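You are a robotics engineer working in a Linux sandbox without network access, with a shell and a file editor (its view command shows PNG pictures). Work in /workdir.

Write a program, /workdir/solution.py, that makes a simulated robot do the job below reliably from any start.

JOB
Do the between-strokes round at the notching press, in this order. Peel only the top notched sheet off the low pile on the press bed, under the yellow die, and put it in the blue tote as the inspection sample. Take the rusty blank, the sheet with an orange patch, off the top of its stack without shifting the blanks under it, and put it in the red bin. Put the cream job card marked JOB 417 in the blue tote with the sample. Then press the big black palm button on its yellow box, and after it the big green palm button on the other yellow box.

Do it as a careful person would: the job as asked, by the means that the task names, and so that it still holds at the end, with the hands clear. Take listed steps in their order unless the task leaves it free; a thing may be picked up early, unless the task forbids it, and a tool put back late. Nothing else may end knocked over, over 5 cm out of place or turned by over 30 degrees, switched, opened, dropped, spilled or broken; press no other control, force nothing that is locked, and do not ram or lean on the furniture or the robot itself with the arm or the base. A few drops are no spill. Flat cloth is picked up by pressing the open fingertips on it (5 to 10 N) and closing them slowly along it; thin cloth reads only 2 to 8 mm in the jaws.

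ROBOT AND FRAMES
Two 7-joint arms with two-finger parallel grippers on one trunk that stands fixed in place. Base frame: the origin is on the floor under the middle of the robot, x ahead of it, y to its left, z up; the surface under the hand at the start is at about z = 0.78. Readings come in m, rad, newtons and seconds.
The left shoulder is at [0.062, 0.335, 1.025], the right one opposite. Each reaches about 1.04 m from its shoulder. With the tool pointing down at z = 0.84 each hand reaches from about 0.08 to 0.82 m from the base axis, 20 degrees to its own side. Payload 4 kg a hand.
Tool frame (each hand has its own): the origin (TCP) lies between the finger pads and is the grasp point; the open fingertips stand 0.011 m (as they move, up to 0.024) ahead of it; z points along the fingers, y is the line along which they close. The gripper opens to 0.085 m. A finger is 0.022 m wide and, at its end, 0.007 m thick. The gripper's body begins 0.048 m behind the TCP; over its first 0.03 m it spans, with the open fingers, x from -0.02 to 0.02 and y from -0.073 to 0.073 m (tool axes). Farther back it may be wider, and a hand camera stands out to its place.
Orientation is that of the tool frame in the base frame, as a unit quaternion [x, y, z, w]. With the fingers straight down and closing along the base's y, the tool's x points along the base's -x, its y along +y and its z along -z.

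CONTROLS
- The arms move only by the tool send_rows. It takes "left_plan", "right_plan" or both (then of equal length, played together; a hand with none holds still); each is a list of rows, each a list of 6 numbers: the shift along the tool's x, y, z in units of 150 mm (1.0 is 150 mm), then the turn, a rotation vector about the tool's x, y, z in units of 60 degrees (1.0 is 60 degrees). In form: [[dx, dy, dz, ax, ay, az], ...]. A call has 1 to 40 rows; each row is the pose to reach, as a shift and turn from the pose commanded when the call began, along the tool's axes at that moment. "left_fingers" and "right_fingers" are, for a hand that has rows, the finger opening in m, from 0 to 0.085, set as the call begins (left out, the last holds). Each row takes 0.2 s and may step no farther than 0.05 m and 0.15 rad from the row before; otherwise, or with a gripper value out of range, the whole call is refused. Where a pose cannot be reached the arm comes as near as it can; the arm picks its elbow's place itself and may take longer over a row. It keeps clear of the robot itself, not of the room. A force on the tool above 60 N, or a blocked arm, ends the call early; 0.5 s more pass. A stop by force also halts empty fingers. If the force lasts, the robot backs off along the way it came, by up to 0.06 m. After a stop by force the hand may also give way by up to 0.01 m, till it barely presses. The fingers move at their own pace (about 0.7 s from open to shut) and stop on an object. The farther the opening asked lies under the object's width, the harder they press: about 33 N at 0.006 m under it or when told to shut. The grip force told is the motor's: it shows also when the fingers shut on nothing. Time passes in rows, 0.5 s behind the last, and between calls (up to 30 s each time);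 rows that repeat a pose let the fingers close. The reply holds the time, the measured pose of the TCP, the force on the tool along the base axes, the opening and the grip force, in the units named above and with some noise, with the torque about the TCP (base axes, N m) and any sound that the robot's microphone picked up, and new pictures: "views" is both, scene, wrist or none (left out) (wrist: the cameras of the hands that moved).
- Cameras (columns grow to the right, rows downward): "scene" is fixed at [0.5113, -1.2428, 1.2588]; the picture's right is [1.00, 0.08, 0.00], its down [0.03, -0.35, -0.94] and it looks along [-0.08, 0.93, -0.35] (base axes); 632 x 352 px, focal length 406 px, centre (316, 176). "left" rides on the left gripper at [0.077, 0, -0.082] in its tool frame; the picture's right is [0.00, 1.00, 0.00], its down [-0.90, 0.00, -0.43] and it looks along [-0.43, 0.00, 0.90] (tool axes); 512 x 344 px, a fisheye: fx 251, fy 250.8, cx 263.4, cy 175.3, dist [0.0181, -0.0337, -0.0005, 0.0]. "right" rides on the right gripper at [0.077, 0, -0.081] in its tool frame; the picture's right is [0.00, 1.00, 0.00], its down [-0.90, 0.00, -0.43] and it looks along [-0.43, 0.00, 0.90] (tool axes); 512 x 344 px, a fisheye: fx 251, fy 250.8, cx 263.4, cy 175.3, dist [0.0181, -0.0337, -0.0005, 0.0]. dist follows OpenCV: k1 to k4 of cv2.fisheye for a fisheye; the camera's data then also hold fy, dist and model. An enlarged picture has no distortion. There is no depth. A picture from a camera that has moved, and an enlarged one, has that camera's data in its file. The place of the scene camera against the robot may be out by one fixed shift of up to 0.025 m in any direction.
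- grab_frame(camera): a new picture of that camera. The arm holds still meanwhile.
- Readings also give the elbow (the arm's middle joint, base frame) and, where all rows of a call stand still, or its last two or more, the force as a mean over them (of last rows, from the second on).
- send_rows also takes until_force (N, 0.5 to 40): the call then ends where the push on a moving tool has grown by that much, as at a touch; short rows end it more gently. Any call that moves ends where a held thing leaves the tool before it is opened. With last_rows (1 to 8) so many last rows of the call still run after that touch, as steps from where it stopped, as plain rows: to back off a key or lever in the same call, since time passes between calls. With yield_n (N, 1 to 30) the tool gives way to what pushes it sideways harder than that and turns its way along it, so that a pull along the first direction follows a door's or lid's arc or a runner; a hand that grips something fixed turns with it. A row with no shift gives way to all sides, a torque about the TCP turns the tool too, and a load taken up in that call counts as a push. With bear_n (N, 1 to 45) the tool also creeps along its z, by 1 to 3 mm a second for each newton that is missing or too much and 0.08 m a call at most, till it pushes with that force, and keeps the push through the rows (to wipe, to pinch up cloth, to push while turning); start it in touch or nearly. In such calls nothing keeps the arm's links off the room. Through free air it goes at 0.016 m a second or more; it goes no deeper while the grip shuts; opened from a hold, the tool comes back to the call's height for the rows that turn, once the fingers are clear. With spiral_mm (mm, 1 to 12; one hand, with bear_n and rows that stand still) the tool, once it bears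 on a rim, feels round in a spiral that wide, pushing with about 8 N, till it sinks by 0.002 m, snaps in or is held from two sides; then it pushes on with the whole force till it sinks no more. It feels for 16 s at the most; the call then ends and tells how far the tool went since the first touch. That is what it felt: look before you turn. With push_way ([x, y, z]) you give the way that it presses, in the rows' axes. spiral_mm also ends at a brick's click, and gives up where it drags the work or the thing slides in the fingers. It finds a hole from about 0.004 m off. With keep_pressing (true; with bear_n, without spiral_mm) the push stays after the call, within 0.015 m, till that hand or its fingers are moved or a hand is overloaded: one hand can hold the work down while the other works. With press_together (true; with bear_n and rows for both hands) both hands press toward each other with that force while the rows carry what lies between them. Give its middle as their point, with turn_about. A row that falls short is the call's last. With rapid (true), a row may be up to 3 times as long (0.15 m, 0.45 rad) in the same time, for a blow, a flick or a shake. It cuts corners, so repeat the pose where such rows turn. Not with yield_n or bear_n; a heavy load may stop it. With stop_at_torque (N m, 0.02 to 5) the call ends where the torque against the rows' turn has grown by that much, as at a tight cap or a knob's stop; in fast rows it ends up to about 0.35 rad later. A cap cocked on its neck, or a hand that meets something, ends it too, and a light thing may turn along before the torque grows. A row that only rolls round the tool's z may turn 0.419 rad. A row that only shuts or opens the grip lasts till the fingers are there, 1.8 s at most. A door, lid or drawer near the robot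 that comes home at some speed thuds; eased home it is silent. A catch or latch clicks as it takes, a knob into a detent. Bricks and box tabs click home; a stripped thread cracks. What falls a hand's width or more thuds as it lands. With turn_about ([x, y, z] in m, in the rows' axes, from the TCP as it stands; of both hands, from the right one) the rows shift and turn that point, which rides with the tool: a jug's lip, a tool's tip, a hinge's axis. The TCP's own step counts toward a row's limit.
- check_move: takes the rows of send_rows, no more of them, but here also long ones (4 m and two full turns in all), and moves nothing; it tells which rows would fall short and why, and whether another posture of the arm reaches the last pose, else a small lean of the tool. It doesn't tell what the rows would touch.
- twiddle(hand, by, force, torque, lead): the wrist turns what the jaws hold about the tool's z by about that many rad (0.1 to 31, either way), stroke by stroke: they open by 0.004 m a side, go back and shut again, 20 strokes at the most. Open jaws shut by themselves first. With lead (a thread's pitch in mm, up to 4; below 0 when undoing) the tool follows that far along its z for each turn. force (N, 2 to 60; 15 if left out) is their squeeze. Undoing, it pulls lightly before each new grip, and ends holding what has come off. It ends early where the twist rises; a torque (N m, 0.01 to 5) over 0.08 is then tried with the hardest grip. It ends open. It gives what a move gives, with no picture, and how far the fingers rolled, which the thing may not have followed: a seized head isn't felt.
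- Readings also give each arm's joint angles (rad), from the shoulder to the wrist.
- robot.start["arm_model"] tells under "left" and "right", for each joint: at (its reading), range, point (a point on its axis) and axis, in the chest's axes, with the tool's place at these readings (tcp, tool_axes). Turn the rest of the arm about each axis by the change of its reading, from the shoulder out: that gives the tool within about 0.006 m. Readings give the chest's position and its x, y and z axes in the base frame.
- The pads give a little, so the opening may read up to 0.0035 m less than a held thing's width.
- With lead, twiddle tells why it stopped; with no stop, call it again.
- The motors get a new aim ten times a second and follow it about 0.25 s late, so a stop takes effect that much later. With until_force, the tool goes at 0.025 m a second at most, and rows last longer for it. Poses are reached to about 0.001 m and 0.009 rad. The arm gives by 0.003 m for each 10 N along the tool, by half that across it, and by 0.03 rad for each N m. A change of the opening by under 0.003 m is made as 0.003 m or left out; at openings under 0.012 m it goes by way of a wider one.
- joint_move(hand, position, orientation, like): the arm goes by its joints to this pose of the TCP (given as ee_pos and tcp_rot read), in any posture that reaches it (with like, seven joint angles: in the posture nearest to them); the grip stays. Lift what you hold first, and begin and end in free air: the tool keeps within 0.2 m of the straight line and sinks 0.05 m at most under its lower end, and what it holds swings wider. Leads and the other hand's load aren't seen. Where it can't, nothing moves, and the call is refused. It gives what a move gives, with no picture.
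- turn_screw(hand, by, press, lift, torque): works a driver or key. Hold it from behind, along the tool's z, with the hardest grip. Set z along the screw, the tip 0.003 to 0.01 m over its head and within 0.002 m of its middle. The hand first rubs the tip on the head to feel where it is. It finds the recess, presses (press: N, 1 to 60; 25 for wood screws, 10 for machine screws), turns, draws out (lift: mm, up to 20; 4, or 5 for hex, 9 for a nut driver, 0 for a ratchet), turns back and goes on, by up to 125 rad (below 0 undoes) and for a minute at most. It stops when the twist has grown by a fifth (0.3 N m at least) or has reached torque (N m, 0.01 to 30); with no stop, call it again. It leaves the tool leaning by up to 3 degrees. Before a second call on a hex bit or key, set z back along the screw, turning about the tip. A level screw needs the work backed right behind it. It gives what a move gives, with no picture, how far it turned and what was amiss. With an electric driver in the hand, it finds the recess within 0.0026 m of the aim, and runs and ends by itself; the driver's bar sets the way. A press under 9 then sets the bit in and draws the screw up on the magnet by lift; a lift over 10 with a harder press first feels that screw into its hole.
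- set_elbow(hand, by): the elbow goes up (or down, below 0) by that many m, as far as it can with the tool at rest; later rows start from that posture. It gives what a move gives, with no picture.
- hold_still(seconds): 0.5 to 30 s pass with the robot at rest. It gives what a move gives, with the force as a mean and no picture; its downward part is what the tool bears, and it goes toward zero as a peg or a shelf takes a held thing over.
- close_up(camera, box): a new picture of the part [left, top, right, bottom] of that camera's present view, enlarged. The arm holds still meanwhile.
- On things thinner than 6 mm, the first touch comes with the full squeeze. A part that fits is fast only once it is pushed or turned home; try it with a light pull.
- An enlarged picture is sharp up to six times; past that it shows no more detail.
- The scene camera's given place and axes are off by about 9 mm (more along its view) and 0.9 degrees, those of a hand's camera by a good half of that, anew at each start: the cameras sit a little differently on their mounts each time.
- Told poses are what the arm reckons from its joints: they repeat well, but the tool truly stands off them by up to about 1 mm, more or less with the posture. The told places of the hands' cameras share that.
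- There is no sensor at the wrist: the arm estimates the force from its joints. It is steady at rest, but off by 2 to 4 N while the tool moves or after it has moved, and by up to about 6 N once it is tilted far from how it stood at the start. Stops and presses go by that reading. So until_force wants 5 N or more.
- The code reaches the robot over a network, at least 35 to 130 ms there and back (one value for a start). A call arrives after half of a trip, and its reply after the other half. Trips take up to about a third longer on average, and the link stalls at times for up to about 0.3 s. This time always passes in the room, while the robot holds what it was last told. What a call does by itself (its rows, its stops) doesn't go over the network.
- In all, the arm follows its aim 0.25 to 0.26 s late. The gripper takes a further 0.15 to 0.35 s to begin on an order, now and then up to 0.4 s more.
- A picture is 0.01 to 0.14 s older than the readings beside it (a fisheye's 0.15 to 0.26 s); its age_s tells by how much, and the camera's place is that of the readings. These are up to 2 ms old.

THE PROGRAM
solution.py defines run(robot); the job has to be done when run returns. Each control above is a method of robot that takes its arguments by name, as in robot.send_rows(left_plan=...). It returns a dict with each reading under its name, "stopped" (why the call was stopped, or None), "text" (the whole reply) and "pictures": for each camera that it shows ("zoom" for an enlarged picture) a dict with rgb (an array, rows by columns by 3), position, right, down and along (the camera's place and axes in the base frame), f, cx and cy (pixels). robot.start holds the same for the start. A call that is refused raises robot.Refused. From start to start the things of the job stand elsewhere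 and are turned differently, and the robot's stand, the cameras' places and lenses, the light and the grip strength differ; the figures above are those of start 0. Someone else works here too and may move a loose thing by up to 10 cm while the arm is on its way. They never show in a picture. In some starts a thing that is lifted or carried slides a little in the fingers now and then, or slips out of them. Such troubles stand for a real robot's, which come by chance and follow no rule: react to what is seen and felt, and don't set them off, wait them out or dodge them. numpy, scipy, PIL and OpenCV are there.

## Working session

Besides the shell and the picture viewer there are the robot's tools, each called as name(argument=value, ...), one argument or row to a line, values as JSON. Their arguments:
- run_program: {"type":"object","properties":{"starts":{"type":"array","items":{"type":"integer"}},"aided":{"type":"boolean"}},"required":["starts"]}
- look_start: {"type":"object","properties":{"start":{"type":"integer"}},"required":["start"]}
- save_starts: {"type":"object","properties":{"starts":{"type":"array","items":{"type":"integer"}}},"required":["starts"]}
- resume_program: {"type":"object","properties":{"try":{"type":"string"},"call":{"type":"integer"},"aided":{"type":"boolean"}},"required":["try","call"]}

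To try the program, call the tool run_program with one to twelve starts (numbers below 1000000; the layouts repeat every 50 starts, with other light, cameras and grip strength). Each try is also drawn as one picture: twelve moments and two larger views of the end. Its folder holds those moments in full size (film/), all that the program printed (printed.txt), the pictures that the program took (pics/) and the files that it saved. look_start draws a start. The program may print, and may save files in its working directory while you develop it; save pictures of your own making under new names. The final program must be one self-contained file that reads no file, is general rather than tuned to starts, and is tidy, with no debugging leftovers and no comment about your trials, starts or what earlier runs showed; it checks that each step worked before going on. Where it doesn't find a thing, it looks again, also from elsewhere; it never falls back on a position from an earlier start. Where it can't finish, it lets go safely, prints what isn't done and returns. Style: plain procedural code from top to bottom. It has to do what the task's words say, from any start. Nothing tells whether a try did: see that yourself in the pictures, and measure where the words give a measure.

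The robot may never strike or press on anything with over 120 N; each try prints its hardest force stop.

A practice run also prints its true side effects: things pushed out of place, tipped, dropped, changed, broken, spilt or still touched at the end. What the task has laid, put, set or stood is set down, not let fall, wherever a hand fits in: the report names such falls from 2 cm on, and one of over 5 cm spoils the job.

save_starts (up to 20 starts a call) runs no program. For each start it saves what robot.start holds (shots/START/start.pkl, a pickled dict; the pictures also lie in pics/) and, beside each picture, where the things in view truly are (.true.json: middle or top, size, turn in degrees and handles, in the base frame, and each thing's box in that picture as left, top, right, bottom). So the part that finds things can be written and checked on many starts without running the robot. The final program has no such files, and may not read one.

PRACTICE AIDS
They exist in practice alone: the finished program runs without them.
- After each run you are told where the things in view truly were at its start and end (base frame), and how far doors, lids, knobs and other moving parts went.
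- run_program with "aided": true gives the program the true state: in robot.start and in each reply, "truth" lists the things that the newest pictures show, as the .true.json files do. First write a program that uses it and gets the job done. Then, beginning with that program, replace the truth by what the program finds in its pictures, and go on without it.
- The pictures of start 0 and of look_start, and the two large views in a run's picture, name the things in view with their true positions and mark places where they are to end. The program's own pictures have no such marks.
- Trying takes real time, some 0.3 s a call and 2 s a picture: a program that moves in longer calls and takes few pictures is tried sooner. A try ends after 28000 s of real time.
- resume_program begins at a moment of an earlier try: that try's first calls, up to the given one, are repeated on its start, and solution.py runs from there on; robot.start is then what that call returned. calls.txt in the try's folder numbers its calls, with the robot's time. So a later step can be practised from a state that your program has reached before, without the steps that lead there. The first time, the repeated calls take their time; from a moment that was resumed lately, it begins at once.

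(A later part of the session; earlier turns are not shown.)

run_program(
  starts=[1093,1094,1095,1096,1097,1098,1099,1100,1101,1102],
)

```text
start 1093: the program ran to its end; ended at 503 s after 237 calls; force stops 0; side effects: none; picture: runs/095_start1093/film.png
truly, at the start (base frame, m): notched sheet middle [0.819, -0.203, 0.787], turned -77.0 degrees; dispatch tote middle [0.351, -0.622, 0.84], turned -104.0 degrees; rusty blank middle [0.702, 0.234, 0.88], turned -90.0 degrees; reject bin middle [0.307, 0.22, 0.842], turned -34.0 degrees; job card middle [0.331, -0.14, 0.811], turned -90.0 degrees; black palm button middle [0.535, -0.02, 0.849], slid to -0.0 (shut 0.0, open 0.006); green palm button middle [0.535, -0.4, 0.849], slid to -0.0 (shut 0.0, open 0.006); counter reset button middle [0.515, 0.155, 0.852], slid to -0.0 (shut 0.0, open 0.005); mode selector middle [0.53, 0.25, 0.854], turned to 0.0 degrees (shut 0.0, open 60.0); stop button middle [0.52, 0.315, 0.852], slid to -0.0 (shut 0.0, open 0.005); sanding block middle [0.331, -0.14, 0.795], turned -90.0 degrees; steel blank middle [0.702, 0.234, 0.879], turned -91.0 degrees; steel blank middle [0.702, 0.234, 0.879], turned -91.0 degrees; steel blank middle [0.701, 0.235, 0.875], turned -92.0 degrees; steel blank middle [0.702, 0.235, 0.876], turned -91.0 degrees; strapped blank bundle middle [0.703, 0.236, 0.859], turned -92.0 degrees
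truly, at the end (base frame, m): notched sheet middle [0.365, -0.625, 0.784], turned -103.0 degrees; dispatch tote middle [0.351, -0.622, 0.84], turned -104.0 degrees; rusty blank middle [0.302, 0.223, 0.784], turned -124.0 degrees; reject bin middle [0.307, 0.22, 0.843], turned -34.0 degrees; job card middle [0.368, -0.625, 0.786], turned 166.0 degrees; black palm button middle [0.535, -0.02, 0.849], slid to -0.0 (shut 0.0, open 0.006); green palm button middle [0.535, -0.4, 0.849], slid to -0.0 (shut 0.0, open 0.006); big spanner middle [0.255, 0.674, 0.785], turned -88.0 degrees; shank nut middle [0.939, -0.249, 1.039], turned to 0.0 degrees (shut 0.0, open 360.0)
truly, parts that move: black palm button slides from 0 (shut) to 6 (open) mm: -0 at the start, -0 to 6 on the way, -0 at the end; green palm button slides from 0 (shut) to 6 (open) mm: -0 at the start, -0 to 6 on the way, -0 at the end; counter reset button slides from 0 (shut) to 5 (open) mm: -0 at the start, -0 to -0 on the way, -0 at the end; mode selector turns from 0 (shut) to 60 (open) degrees: 0 at the start, 0 to 0 on the way, 0 at the end; stop button slides from 0 (shut) to 5 (open) mm: -0 at the start, -0 to -0 on the way, -0 at the end; start button slides from 0 (shut) to 5 (open) mm: -0 at the start, -0 to -0 on the way, -0 at the end; emergency stop knob slides from 0 (shut) to 8 (open) mm: 0 at the start, 0 to 0 on the way, 0 at the end; mains isolator turns from 0 (shut) to 90 (open) degrees: 90 at the start, 90 to 90 on the way, 90 at the end
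The round is done.

start 1094: the program ran to its end; ended at 425 s after 195 calls; force stops 0; side effects: none; picture: runs/095_start1094/film.png
truly, at the start (base frame, m): notched sheet middle [0.819, -0.203, 0.787], turned -77.0 degrees; dispatch tote middle [0.308, -0.244, 0.84], turned 94.0 degrees; rusty blank middle [0.702, 0.234, 0.88], turned -90.0 degrees; reject bin middle [0.341, 0.235, 0.842], turned 161.0 degrees; job card middle [0.3, 0.023, 0.811], turned -90.0 degrees; black palm button middle [0.535, -0.02, 0.849], slid to -0.0 (shut 0.0, open 0.006); green palm button middle [0.535, -0.4, 0.849], slid to -0.0 (shut 0.0, open 0.006); counter reset button middle [0.515, 0.155, 0.852], slid to -0.0 (shut 0.0, open 0.005); mode selector middle [0.53, 0.25, 0.854], turned to 0.0 degrees (shut 0.0, open 60.0); sanding block middle [0.3, 0.023, 0.795], turned -90.0 degrees; stop button middle [0.52, 0.315, 0.852], slid to -0.0 (shut 0.0, open 0.005); start button middle [0.52, 0.365, 0.852], slid to -0.0 (shut 0.0, open 0.005)
truly, at the end (base frame, m): notched sheet middle [0.291, -0.245, 0.784], turned 93.0 degrees; dispatch tote middle [0.308, -0.244, 0.84], turned 94.0 degrees; rusty blank middle [0.335, 0.236, 0.784], turned -108.0 degrees; reject bin middle [0.341, 0.235, 0.843], turned 161.0 degrees; job card middle [0.263, -0.245, 0.786], turned -86.0 degrees; black palm button middle [0.535, -0.02, 0.849], slid to -0.0 (shut 0.0, open 0.006); green palm button middle [0.535, -0.4, 0.849], slid to -0.0 (shut 0.0, open 0.006); big spanner middle [0.255, 0.674, 0.785], turned -88.0 degrees; marker pen middle [0.35, 0.65, 0.789], turned -82.0 degrees
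truly, parts that move: black palm button slides from 0 (shut) to 6 (open) mm: -0 at the start, -0 to 6 on the way, -0 at the end; green palm button slides from 0 (shut) to 6 (open) mm: -0 at the start, -0 to 6 on the way, -0 at the end; counter reset button slides from 0 (shut) to 5 (open) mm: -0 at the start, -0 to -0 on the way, -0 at the end; mode selector turns from 0 (shut) to 60 (open) degrees: 0 at the start, 0 to 0 on the way, 0 at the end; stop button slides from 0 (shut) to 5 (open) mm: -0 at the start, -0 to -0 on the way, -0 at the end; start button slides from 0 (shut) to 5 (open) mm: -0 at the start, -0 to -0 on the way, -0 at the end; emergency stop knob slides from 0 (shut) to 8 (open) mm: 0 at the start, 0 to 0 on the way, 0 at the end; mains isolator turns from 0 (shut) to 90 (open) degrees: 90 at the start, 90 to 90 on the way, 90 at the end
The round is done.

start 1095: the program ran to its end; ended at 257 s after 111 calls; force stops 0; side effects: none; picture: runs/095_start1095/film.png
truly, at the start (base frame, m): notched sheet middle [0.819, -0.203, 0.787], turned -77.0 degrees; dispatch tote middle [0.343, -0.675, 0.84], turned -118.0 degrees; rusty blank middle [0.702, 0.234, 0.88], turned -90.0 degrees; reject bin middle [0.326, 0.027, 0.843], turned -1.0 degrees; job card middle [0.3, -0.324, 0.811], turned -90.0 degrees; black palm button middle [0.535, -0.02, 0.849], slid to -0.0 (shut 0.0, open 0.006); green palm button middle [0.535, -0.4, 0.849], slid to -0.0 (shut 0.0, open 0.006); sanding block middle [0.3, -0.324, 0.795], turned -90.0 degrees; counter reset button middle [0.515, 0.155, 0.852], slid to -0.0 (shut 0.0, open 0.005); mode selector middle [0.53, 0.25, 0.854], turned to 0.0 degrees (shut 0.0, open 60.0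)
truly, at the end (base frame, m): notched sheet middle [0.362, -0.682, 0.784], turned -118.0 degrees; dispatch tote middle [0.343, -0.675, 0.84], turned -118.0 degrees; rusty blank middle [0.333, 0.032, 0.784], turned -91.0 degrees; reject bin middle [0.328, 0.024, 0.843], turned -1.0 degrees; job card middle [0.3, -0.324, 0.811], turned -90.0 degrees; black palm button middle [0.535, -0.02, 0.849], slid to -0.0 (shut 0.0, open 0.006); green palm button middle [0.535, -0.4, 0.849], slid to -0.0 (shut 0.0, open 0.006); counter reset button middle [0.515, 0.155, 0.852], slid to -0.0 (shut 0.0, open 0.005); mains isolator middle [0.43, -0.88, 0.863], turned to 90.0 degrees (shut 0.0, open 90.0)
truly, parts that move: black palm button slides from 0 (shut) to 6 (open) mm: -0 at the start, -0 to -0 on the way, -0 at the end; green palm button slides from 0 (shut) to 6 (open) mm: -0 at the start, -0 to -0 on the way, -0 at the end; counter reset button slides from 0 (shut) to 5 (open) mm: -0 at the start, -0 to -0 on the way, -0 at the end; mode selector turns from 0 (shut) to 60 (open) degrees: 0 at the start, 0 to 0 on the way, 0 at the end; stop button slides from 0 (shut) to 5 (open) mm: -0 at the start, -0 to -0 on the way, -0 at the end; start button slides from 0 (shut) to 5 (open) mm: -0 at the start, -0 to -0 on the way, -0 at the end; emergency stop knob slides from 0 (shut) to 8 (open) mm: 0 at the start, 0 to 0 on the way, 0 at the end; mains isolator turns from 0 (shut) to 90 (open) degrees: 90 at the start, 90 to 90 on the way, 90 at the end
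Stopped: the left arm was stopped on its way (stopped (left hand): the held thing left the tool; the commanded pose is now the measured one). Not done: the job card into the blue tote; pressing the black palm button; pressing the green palm button.

start 1096: the program ran to its end; ended at 421 s after 197 calls; force stops 0; side effects: none; picture: runs/095_start1096/film.png
truly, at the start (base frame, m): notched sheet middle [0.819, -0.153, 0.787], turned -77.0 degrees; dispatch tote middle [0.398, -0.545, 0.84], turned -82.0 degrees; rusty blank middle [0.702, 0.284, 0.88], turned -90.0 degrees; reject bin middle [0.318, 0.004, 0.842], turned -6.0 degrees; job card middle [0.3, -0.281, 0.811], turned -90.0 degrees; black palm button middle [0.535, 0.03, 0.849], slid to -0.0 (shut 0.0, open 0.006); green palm button middle [0.535, -0.35, 0.849], slid to -0.0 (shut 0.0, open 0.006); counter reset button middle [0.515, 0.205, 0.852], slid to -0.0 (shut 0.0, open 0.005); sanding block middle [0.3, -0.281, 0.795], turned -90.0 degrees; mode selector middle [0.53, 0.3, 0.854], turned to 0.0 degrees (shut 0.0, open 60.0)
truly, at the end (base frame, m): notched sheet middle [0.412, -0.542, 0.784], turned -80.0 degrees; dispatch tote middle [0.398, -0.545, 0.84], turned -82.0 degrees; rusty blank middle [0.319, 0.005, 0.784], turned -96.0 degrees; reject bin middle [0.318, 0.004, 0.843], turned -6.0 degrees; job card middle [0.442, -0.536, 0.786], turned 98.0 degrees; black palm button middle [0.535, 0.03, 0.849], slid to -0.0 (shut 0.0, open 0.006); green palm button middle [0.535, -0.35, 0.849], slid to -0.0 (shut 0.0, open 0.006); big spanner middle [0.255, 0.724, 0.785], turned -88.0 degrees; marker pen middle [0.35, 0.7, 0.789], turned -82.0 degrees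; sanding block middle [0.307, -0.28, 0.795], turned -89.0 degrees; shank nut middle [0.939, -0.199, 1.039], turned to 0.0 degrees (shut 0.0, open 360.0)
truly, parts that move: black palm button slides from 0 (shut) to 6 (open) mm: -0 at the start, -0 to 6 on the way, -0 at the end; green palm button slides from 0 (shut) to 6 (open) mm: -0 at the start, -0 to 6 on the way, -0 at the end; counter reset button slides from 0 (shut) to 5 (open) mm: -0 at the start, -0 to -0 on the way, -0 at the end; mode selector turns from 0 (shut) to 60 (open) degrees: 0 at the start, 0 to 0 on the way, 0 at the end; stop button slides from 0 (shut) to 5 (open) mm: -0 at the start, -0 to -0 on the way, -0 at the end; start button slides from 0 (shut) to 5 (open) mm: -0 at the start, -0 to -0 on the way, -0 at the end; emergency stop knob slides from 0 (shut) to 8 (open) mm: 0 at the start, 0 to 0 on the way, 0 at the end; mains isolator turns from 0 (shut) to 90 (open) degrees: 90 at the start, 90 to 90 on the way, 90 at the end
The round is done.

start 1097: the program ran to its end; ended at 434 s after 199 calls; force stops 0; side effects: none; picture: runs/095_start1097/film.png
truly, at the start (base frame, m): notched sheet middle [0.819, -0.153, 0.787], turned -77.0 degrees; dispatch tote middle [0.343, -0.564, 0.84], turned 153.0 degrees; rusty blank middle [0.702, 0.284, 0.88], turned -90.0 degrees; reject bin middle [0.29, 0.22, 0.842], turned -166.0 degrees; job card middle [0.3, -0.162, 0.811], turned -90.0 degrees; black palm button middle [0.535, 0.03, 0.849], slid to -0.0 (shut 0.0, open 0.006); green palm button middle [0.535, -0.35, 0.849], slid to -0.0 (shut 0.0, open 0.006); counter reset button middle [0.515, 0.205, 0.852], slid to -0.0 (shut 0.0, open 0.005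); sanding block middle [0.3, -0.162, 0.795], turned -90.0 degrees; mode selector middle [0.53, 0.3, 0.854], turned to 0.0 degrees (shut 0.0, open 60.0); stop button middle [0.52, 0.365, 0.852], slid to -0.0 (shut 0.0, open 0.005)
truly, at the end (base frame, m): notched sheet middle [0.334, -0.583, 0.784], turned 153.0 degrees; dispatch tote middle [0.343, -0.564, 0.84], turned 153.0 degrees; rusty blank middle [0.294, 0.215, 0.784], turned -76.0 degrees; reject bin middle [0.29, 0.22, 0.843], turned -166.0 degrees; job card middle [0.365, -0.525, 0.786], turned 153.0 degrees; black palm button middle [0.535, 0.03, 0.849], slid to -0.0 (shut 0.0, open 0.006); green palm button middle [0.535, -0.35, 0.849], slid to -0.0 (shut 0.0, open 0.006); big spanner middle [0.255, 0.724, 0.785], turned -88.0 degrees; marker pen middle [0.35, 0.7, 0.789], turned -82.0 degrees; shank nut middle [0.939, -0.199, 1.039], turned to 0.0 degrees (shut 0.0, open 360.0); sanding block middle [0.306, -0.161, 0.795], turned -90.0 degrees
truly, parts that move: black palm button slides from 0 (shut) to 6 (open) mm: -0 at the start, -0 to 6 on the way, -0 at the end; green palm button slides from 0 (shut) to 6 (open) mm: -0 at the start, -0 to 6 on the way, -0 at the end; counter reset button slides from 0 (shut) to 5 (open) mm: -0 at the start, -0 to -0 on the way, -0 at the end; mode selector turns from 0 (shut) to 60 (open) degrees: 0 at the start, 0 to 0 on the way, 0 at the end; stop button slides from 0 (shut) to 5 (open) mm: -0 at the start, -0 to -0 on the way, -0 at the end; start button slides from 0 (shut) to 5 (open) mm: -0 at the start, -0 to -0 on the way, -0 at the end; emergency stop knob slides from 0 (shut) to 8 (open) mm: 0 at the start, 0 to 0 on the way, 0 at the end; mains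 isolator turns from 0 (shut) to 90 (open) degrees: 90 at the start, 90 to 90 on the way, 90 at the end
The round is done.

start 1098: the program ran to its end; ended at 393 s after 179 calls; force stops 0; side effects: none; picture: runs/095_start1098/film.png
truly, at the start (base frame, m): notched sheet middle [0.819, -0.203, 0.787], turned -77.0 degrees; dispatch tote middle [0.355, -0.646, 0.84], turned 7.0 degrees; rusty blank middle [0.702, 0.234, 0.88], turned -90.0 degrees; reject bin middle [0.332, -0.002, 0.842], turned -110.0 degrees; job card middle [0.3, -0.28, 0.811], turned -90.0 degrees; black palm button middle [0.535, -0.02, 0.849], slid to -0.0 (shut 0.0, open 0.006); green palm button middle [0.535, -0.4, 0.849], slid to -0.0 (shut 0.0, open 0.006); sanding block middle [0.3, -0.28, 0.795], turned -90.0 degrees; counter reset button middle [0.515, 0.155, 0.852], slid to -0.0 (shut 0.0, open 0.005)
truly, at the end (base frame, m): notched sheet middle [0.358, -0.666, 0.784], turned -173.0 degrees; dispatch tote middle [0.355, -0.646, 0.84], turned 7.0 degrees; rusty blank middle [0.328, -0.002, 0.784], turned 161.0 degrees; reject bin middle [0.332, -0.002, 0.843], turned -110.0 degrees; job card middle [0.422, -0.638, 0.786], turned -173.0 degrees; black palm button middle [0.535, -0.02, 0.849], slid to -0.0 (shut 0.0, open 0.006); green palm button middle [0.535, -0.4, 0.849], slid to -0.0 (shut 0.0, open 0.006); big spanner middle [0.255, 0.674, 0.785], turned -88.0 degrees; marker pen middle [0.35, 0.65, 0.789], turned -82.0 degrees; sanding block middle [0.302, -0.284, 0.795], turned -89.0 degrees; shank nut middle [0.939, -0.249, 1.039], turned to 0.0 degrees (shut 0.0, open 360.0)
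truly, parts that move: black palm button slides from 0 (shut) to 6 (open) mm: -0 at the start, -0 to 6 on the way, -0 at the end; green palm button slides from 0 (shut) to 6 (open) mm: -0 at the start, -0 to 6 on the way, -0 at the end; counter reset button slides from 0 (shut) to 5 (open) mm: -0 at the start, -0 to -0 on the way, -0 at the end; mode selector turns from 0 (shut) to 60 (open) degrees: 0 at the start, 0 to 0 on the way, 0 at the end; stop button slides from 0 (shut) to 5 (open) mm: -0 at the start, -0 to -0 on the way, -0 at the end; start button slides from 0 (shut) to 5 (open) mm: -0 at the start, -0 to -0 on the way, -0 at the end; emergency stop knob slides from 0 (shut) to 8 (open) mm: 0 at the start, 0 to 0 on the way, 0 at the end; shank nut turns from 0 (shut) to 360 (open) degrees: 0 at the start, 0 to 0 on the way, 0 at the end
The round is done.

start 1099: the program ran to its end; ended at 419 s after 190 calls; force stops 0; side effects: none; picture: runs/095_start1099/film.png
truly, at the start (base frame, m): notched sheet middle [0.819, -0.203, 0.787], turned -77.0 degrees; dispatch tote middle [0.423, -0.225, 0.841], turned 99.0 degrees; rusty blank middle [0.702, 0.234, 0.88], turned -90.0 degrees; reject bin middle [0.348, 0.35, 0.842], turned -99.0 degrees; job card middle [0.3, 0.033, 0.811], turned -90.0 degrees; black palm button middle [0.535, -0.02, 0.849], slid to -0.0 (shut 0.0, open 0.006); green palm button middle [0.535, -0.4, 0.849], slid to -0.0 (shut 0.0, open 0.006); counter reset button middle [0.515, 0.155, 0.852], slid to -0.0 (shut 0.0, open 0.005); mode selector middle [0.53, 0.25, 0.854], turned to 0.0 degrees (shut 0.0, open 60.0); stop button middle [0.52, 0.315, 0.852], slid to -0.0 (shut 0.0, open 0.005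); start button middle [0.52, 0.365, 0.852], slid to -0.0 (shut 0.0, open 0.005); steel blank middle [0.702, 0.234, 0.879], turned -91.0 degrees; steel blank middle [0.702, 0.234, 0.878], turned -91.0 degrees; steel blank middle [0.703, 0.234, 0.877], turned -91.0 degrees; steel blank middle [0.701, 0.235, 0.875], turned -92.0 degrees; steel blank middle [0.702, 0.235, 0.876], turned -91.0 degrees
truly, at the end (base frame, m): notched sheet middle [0.441, -0.223, 0.786], turned -81.0 degrees; dispatch tote middle [0.423, -0.225, 0.841], turned 99.0 degrees; rusty blank middle [0.354, 0.351, 0.784], turned -10.0 degrees; reject bin middle [0.348, 0.35, 0.843], turned -99.0 degrees; job card middle [0.411, -0.167, 0.787], turned -173.0 degrees; black palm button middle [0.535, -0.02, 0.849], slid to -0.0 (shut 0.0, open 0.006); green palm button middle [0.535, -0.4, 0.849], slid to -0.0 (shut 0.0, open 0.006); big spanner middle [0.255, 0.674, 0.785], turned -88.0 degrees; marker pen middle [0.35, 0.65, 0.789], turned -82.0 degrees; shank nut middle [0.939, -0.249, 1.039], turned to 0.0 degrees (shut 0.0, open 360.0)
truly, parts that move: black palm button slides from 0 (shut) to 6 (open) mm: -0 at the start, -0 to 6 on the way, -0 at the end; green palm button slides from 0 (shut) to 6 (open) mm: -0 at the start, -0 to 6 on the way, -0 at the end; counter reset button slides from 0 (shut) to 5 (open) mm: -0 at the start, -0 to -0 on the way, -0 at the end; mode selector turns from 0 (shut) to 60 (open) degrees: 0 at the start, 0 to 0 on the way, 0 at the end; stop button slides from 0 (shut) to 5 (open) mm: -0 at the start, -0 to -0 on the way, -0 at the end; start button slides from 0 (shut) to 5 (open) mm: -0 at the start, -0 to -0 on the way, -0 at the end; emergency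 stop knob slides from 0 (shut) to 8 (open) mm: 0 at the start, 0 to 0 on the way, 0 at the end; mains isolator turns from 0 (shut) to 90 (open) degrees: 90 at the start, 90 to 90 on the way, 90 at the end
The round is done.

start 1100: the program ran to its end; ended at 388 s after 178 calls; force stops 0; side effects: blank stained was dropped, not set down; rusty blank was let fall 6 cm into its place; picture: runs/095_start1100/film.png
truly, at the start (base frame, m): notched sheet middle [0.869, -0.153, 0.787], turned -77.0 degrees; dispatch tote middle [0.415, -0.668, 0.84], turned 27.0 degrees; rusty blank middle [0.752, 0.284, 0.88], turned -90.0 degrees; reject bin middle [0.361, -0.059, 0.842], turned 71.0 degrees; job card middle [0.35, -0.267, 0.811], turned -90.0 degrees; black palm button middle [0.585, 0.03, 0.849], slid to -0.0 (shut 0.0, open 0.006); green palm button middle [0.585, -0.35, 0.849], slid to -0.0 (shut 0.0, open 0.006); counter reset button middle [0.565, 0.205, 0.852], slid to -0.0 (shut 0.0, open 0.005); sanding block middle [0.35, -0.267, 0.795], turned -90.0 degrees; mode selector middle [0.58, 0.3, 0.854], turned to 0.0 degrees (shut 0.0, open 60.0); stop button middle [0.57, 0.365, 0.852], slid to -0.0 (shut 0.0, open 0.005); steel blank middle [0.752, 0.284, 0.879], turned -91.0 degrees; steel blank middle [0.752, 0.284, 0.878], turned -91.0 degrees
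truly, at the end (base frame, m): 
truly, parts that move: black palm button slides from 0 (shut) to 6 (open) mm: -0 at the start, -0 to -0 on the way, -0 at the end; green palm button slides from 0 (shut) to 6 (open) mm: -0 at the start, -0 to -0 on the way, -0 at the end; counter reset button slides from 0 (shut) to 5 (open) mm: -0 at the start, -0 to -0 on the way, -0 at the end; mode selector turns from 0 (shut) to 60 (open) degrees: 0 at the start, 0 to 0 on the way, 0 at the end; stop button slides from 0 (shut) to 5 (open) mm: -0 at the start, -0 to -0 on the way, -0 at the end; start button slides from 0 (shut) to 5 (open) mm: -0 at the start, -0 to -0 on the way, -0 at the end; emergency stop knob slides from 0 (shut) to 8 (open) mm: 0 at the start, 0 to 0 on the way, 0 at the end; mains isolator turns from 0 (shut) to 90 (open) degrees: 90 at the start, 90 to 90 on the way, 90 at the end
The round is done.

start 1101: the program ran to its end; ended at 439 s after 204 calls; force stops 0; side effects: none; picture: runs/095_start1101/film.png
truly, at the start (base frame, m): notched sheet middle [0.819, -0.153, 0.787], turned -77.0 degrees; dispatch tote middle [0.33, -0.59, 0.84], turned 8.0 degrees; rusty blank middle [0.702, 0.284, 0.88], turned -90.0 degrees; reject bin middle [0.316, 0.354, 0.842], turned 137.0 degrees; job card middle [0.338, -0.09, 0.811], turned -90.0 degrees; black palm button middle [0.535, 0.03, 0.849], slid to -0.0 (shut 0.0, open 0.006); green palm button middle [0.535, -0.35, 0.849], slid to -0.0 (shut 0.0, open 0.006); counter reset button middle [0.515, 0.205, 0.852], slid to -0.0 (shut 0.0, open 0.005); sanding block middle [0.338, -0.09, 0.795], turned -90.0 degrees; mode selector middle [0.53, 0.3, 0.854], turned to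 0.0 degrees (shut 0.0, open 60.0); stop button middle [0.52, 0.365, 0.852], slid to -0.0 (shut 0.0, open 0.005)
truly, at the end (base frame, m): notched sheet middle [0.333, -0.606, 0.784], turned -173.0 degrees; dispatch tote middle [0.33, -0.59, 0.84], turned 8.0 degrees; rusty blank middle [0.314, 0.357, 0.784], turned 47.0 degrees; reject bin middle [0.316, 0.354, 0.843], turned 137.0 degrees; job card middle [0.389, -0.578, 0.786], turned -172.0 degrees; black palm button middle [0.535, 0.03, 0.849], slid to -0.0 (shut 0.0, open 0.006); green palm button middle [0.535, -0.35, 0.849], slid to -0.0 (shut 0.0, open 0.006); big spanner middle [0.255, 0.724, 0.785], turned -88.0 degrees; marker pen middle [0.35, 0.7, 0.789], turned -82.0 degrees; shank nut middle [0.939, -0.199, 1.039], turned to 0.0 degrees (shut 0.0, open 360.0)
truly, parts that move: black palm button slides from 0 (shut) to 6 (open) mm: -0 at the start, -0 to 6 on the way, -0 at the end; green palm button slides from 0 (shut) to 6 (open) mm: -0 at the start, -0 to 6 on the way, -0 at the end; counter reset button slides from 0 (shut) to 5 (open) mm: -0 at the start, -0 to -0 on the way, -0 at the end; mode selector turns from 0 (shut) to 60 (open) degrees: 0 at the start, 0 to 0 on the way, 0 at the end; stop button slides from 0 (shut) to 5 (open) mm: -0 at the start, -0 to -0 on the way, -0 at the end; start button slides from 0 (shut) to 5 (open) mm: -0 at the start, -0 to -0 on the way, -0 at the end; emergency stop knob slides from 0 (shut) to 8 (open) mm: 0 at the start, 0 to 0 on the way, 0 at the end; mains isolator turns from 0 (shut) to 90 (open) degrees: 90 at the start, 90 to 90 on the way, 90 at the end
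The round is done.

start 1102: the program ran to its end; ended at 405 s after 196 calls; force stops 0; side effects: none; picture: runs/095_start1102/film.png
truly, at the start (base frame, m): notched sheet middle [0.819, -0.203, 0.787], turned -77.0 degrees; dispatch tote middle [0.374, -0.329, 0.84], turned 85.0 degrees; rusty blank middle [0.702, 0.234, 0.88], turned -90.0 degrees; reject bin middle [0.333, 0.248, 0.842], turned 3.0 degrees; job card middle [0.3, -0.071, 0.811], turned -90.0 degrees; black palm button middle [0.535, -0.02, 0.849], slid to -0.0 (shut 0.0, open 0.006); green palm button middle [0.535, -0.4, 0.849], slid to -0.0 (shut 0.0, open 0.006); counter reset button middle [0.515, 0.155, 0.852], slid to -0.0 (shut 0.0, open 0.005); mode selector middle [0.53, 0.25, 0.854], turned to 0.0 degrees (shut 0.0, open 60.0); stop button middle [0.52, 0.315, 0.852], slid to -0.0 (shut 0.0, open 0.005); start button middle [0.52, 0.365, 0.852], slid to -0.0 (shut 0.0, open 0.005); steel blank middle [0.702, 0.234, 0.879], turned -91.0 degrees; steel blank middle [0.702, 0.234, 0.879], turned -91.0 degrees; steel blank middle [0.701, 0.235, 0.875], turned -92.0 degrees; steel blank middle [0.702, 0.235, 0.876], turned -91.0 degrees; strapped blank bundle middle [0.703, 0.236, 0.859], turned -92.0 degrees
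truly, at the end (base frame, m): notched sheet middle [0.388, -0.331, 0.784], turned -94.0 degrees; dispatch tote middle [0.374, -0.329, 0.84], turned 85.0 degrees; rusty blank middle [0.332, 0.25, 0.784], turned -88.0 degrees; reject bin middle [0.335, 0.248, 0.843], turned 2.0 degrees; job card middle [0.377, -0.273, 0.786], turned 175.0 degrees; black palm button middle [0.535, -0.02, 0.849], slid to -0.0 (shut 0.0, open 0.006); green palm button middle [0.535, -0.4, 0.849], slid to -0.0 (shut 0.0, open 0.006); big spanner middle [0.255, 0.674, 0.785], turned -88.0 degrees; marker pen middle [0.35, 0.65, 0.789], turned -82.0 degrees; shank nut middle [0.939, -0.249, 1.039], turned to 0.0 degrees (shut 0.0, open 360.0)
truly, parts that move: black palm button slides from 0 (shut) to 6 (open) mm: -0 at the start, -0 to 6 on the way, -0 at the end; green palm button slides from 0 (shut) to 6 (open) mm: -0 at the start, -0 to 6 on the way, -0 at the end; counter reset button slides from 0 (shut) to 5 (open) mm: -0 at the start, -0 to -0 on the way, -0 at the end; mode selector turns from 0 (shut) to 60 (open) degrees: 0 at the start, 0 to 0 on the way, 0 at the end; stop button slides from 0 (shut) to 5 (open) mm: -0 at the start, -0 to -0 on the way, -0 at the end; start button slides from 0 (shut) to 5 (open) mm: -0 at the start, -0 to -0 on the way, -0 at the end; emergency stop knob slides from 0 (shut) to 8 (open) mm: 0 at the start, 0 to 0 on the way, 0 at the end; mains isolator turns from 0 (shut) to 90 (open) degrees: 90 at the start, 90 to 90 on the way, 90 at the end
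The round is done.
```

```bash
cd /workdir; cmp solution.py backup/final_094.py; cat dev/seq.py; echo; tail -32 runs/095_start1095/calls.txt | tr '\n' ';'; echo; cat runs/095_start1095/printed.txt; ls runs/095_start1095/pics | grep png | tail -5; echo; sed -n '88,200p' runs/095_start1100/calls.txt | tr '\n' ';'; cat runs/095_start1100/printed.txt; ls runs/095_start1100/pics | grep png | tail -18 | tr '\n' ' '
```

```text
import sys,glob,json,numpy as np
d='/workdir/runs/'+sys.argv[1]; lo=float(sys.argv[2]); hi=float(sys.argv[3])
pics=[json.load(open(f))|{'n':f.split('/')[-1][:-5]} for f in sorted(glob.glob(d+'/pics/*.json'))][3:]
k=0; out=[]
for l in open(d+'/calls.txt'):
    n,t,_,c=l.split()[:4]; s=f"{n}:{t}{c[0]}"
    if c=='grab_frame':
        s+=f"[{pics[k]['n']} {np.round(pics[k]['position'],2)}]\n"; k+=1
    if lo<float(t)<hi and c!='hold_still': out.append(s)
print(' '.join(out))

80 188.9 s send_rows;81 190.7 s send_rows;82 191.7 s hold_still;83 191.8 s grab_frame;84 198.3 s joint_move;85 201.3 s joint_move;86 202.3 s hold_still;87 202.4 s grab_frame;88 204.3 s send_rows;89 205.3 s hold_still;90 205.3 s grab_frame;91 207.9 s send_rows;92 210.1 s send_rows;93 211.2 s send_rows;94 214.4 s send_rows;95 215.3 s send_rows;96 216.9 s send_rows;97 217.9 s hold_still;98 218.0 s grab_frame;99 224.1 s send_rows;100 225.8 s send_rows;101 227.7 s send_rows;102 228.8 s send_rows;103 230.4 s send_rows;104 234.6 s send_rows;105 235.8 s send_rows;106 239.5 s joint_move;107 243.8 s joint_move;108 247.3 s joint_move;109 248.4 s hold_still;110 248.4 s grab_frame;111 257.1 s joint_move;
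Stopped: the left arm was stopped on its way (stopped (left hand): the held thing left the tool; the commanded pose is now the measured one). Not done: the job card into the blue tote; pressing the black palm button; pressing the green palm button.
103_right.png
108_left.png
111_left.png
120_left.png
134_left.png

88 210.7 s grab_frame;89 213.4 s send_rows;90 214.5 s hold_still;91 214.6 s grab_frame;92 217.2 s send_rows;93 219.7 s send_rows;94 220.9 s send_rows;95 224.2 s send_rows;96 225.2 s send_rows;97 226.8 s send_rows;98 227.8 s hold_still;99 227.9 s grab_frame;100 233.8 s send_rows;101 235.6 s send_rows;102 237.7 s send_rows;103 238.9 s send_rows;104 240.6 s send_rows;105 244.6 s send_rows;106 245.8 s send_rows;107 248.2 s joint_move;108 251.8 s joint_move;109 254.6 s joint_move;110 255.7 s hold_still;111 255.8 s grab_frame;112 259.3 s joint_move;113 260.4 s hold_still;114 260.5 s grab_frame;115 273.2 s joint_move;116 279.2 s joint_move;117 280.3 s hold_still;118 280.4 s grab_frame;119 282.8 s send_rows;120 283.9 s hold_still;121 284.0 s grab_frame;122 286.4 s send_rows;123 288.5 s send_rows;124 289.7 s send_rows;125 291.7 s send_rows;126 292.7 s send_rows;127 294.3 s send_rows;128 295.4 s hold_still;129 295.5 s grab_frame;130 302.3 s send_rows;131 303.9 s send_rows;132 305.6 s send_rows;133 306.8 s send_rows;134 308.4 s send_rows;135 309.7 s send_rows;136 312.1 s send_rows;137 316.4 s send_rows;138 317.8 s send_rows;139 319.0 s send_rows;140 320.6 s send_rows;141 323.2 s send_rows;142 327.4 s joint_move;143 328.4 s hold_still;144 328.6 s grab_frame;145 331.7 s send_rows;146 336.0 s send_rows;147 337.8 s send_rows;148 340.8 s send_rows;149 342.6 s send_rows;150 343.7 s hold_still;151 343.8 s grab_frame;152 346.3 s joint_move;153 349.8 s joint_move;154 351.6 s send_rows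;155 352.7 s hold_still;156 352.8 s grab_frame;157 355.4 s send_rows;158 356.4 s send_rows;159 357.4 s send_rows;160 358.4 s send_rows;161 359.4 s send_rows;162 360.4 s send_rows;163 361.8 s send_rows;164 364.6 s send_rows;165 368.3 s joint_move;166 372.2 s joint_move;167 373.9 s send_rows;168 374.9 s hold_still;169 375.1 s grab_frame;170 377.9 s send_rows;171 378.9 s send_rows;172 379.9 s send_rows;173 380.9 s send_rows;174 381.9 s send_rows;175 382.9 s send_rows;176 384.3 s send_rows;177 387.1 s send_rows;178 388.1 s send_rows;The round is done.
061_right.png 067_right.png 070_right.png 081_right.png 097_right.png 105_right.png 110_left.png 113_left.png 122_left.png 136_left.png 139_left.png 144_right.png 147_right.png 156_right.png 173_right.png 181_right.png 186_left.png 200_right.png 
```

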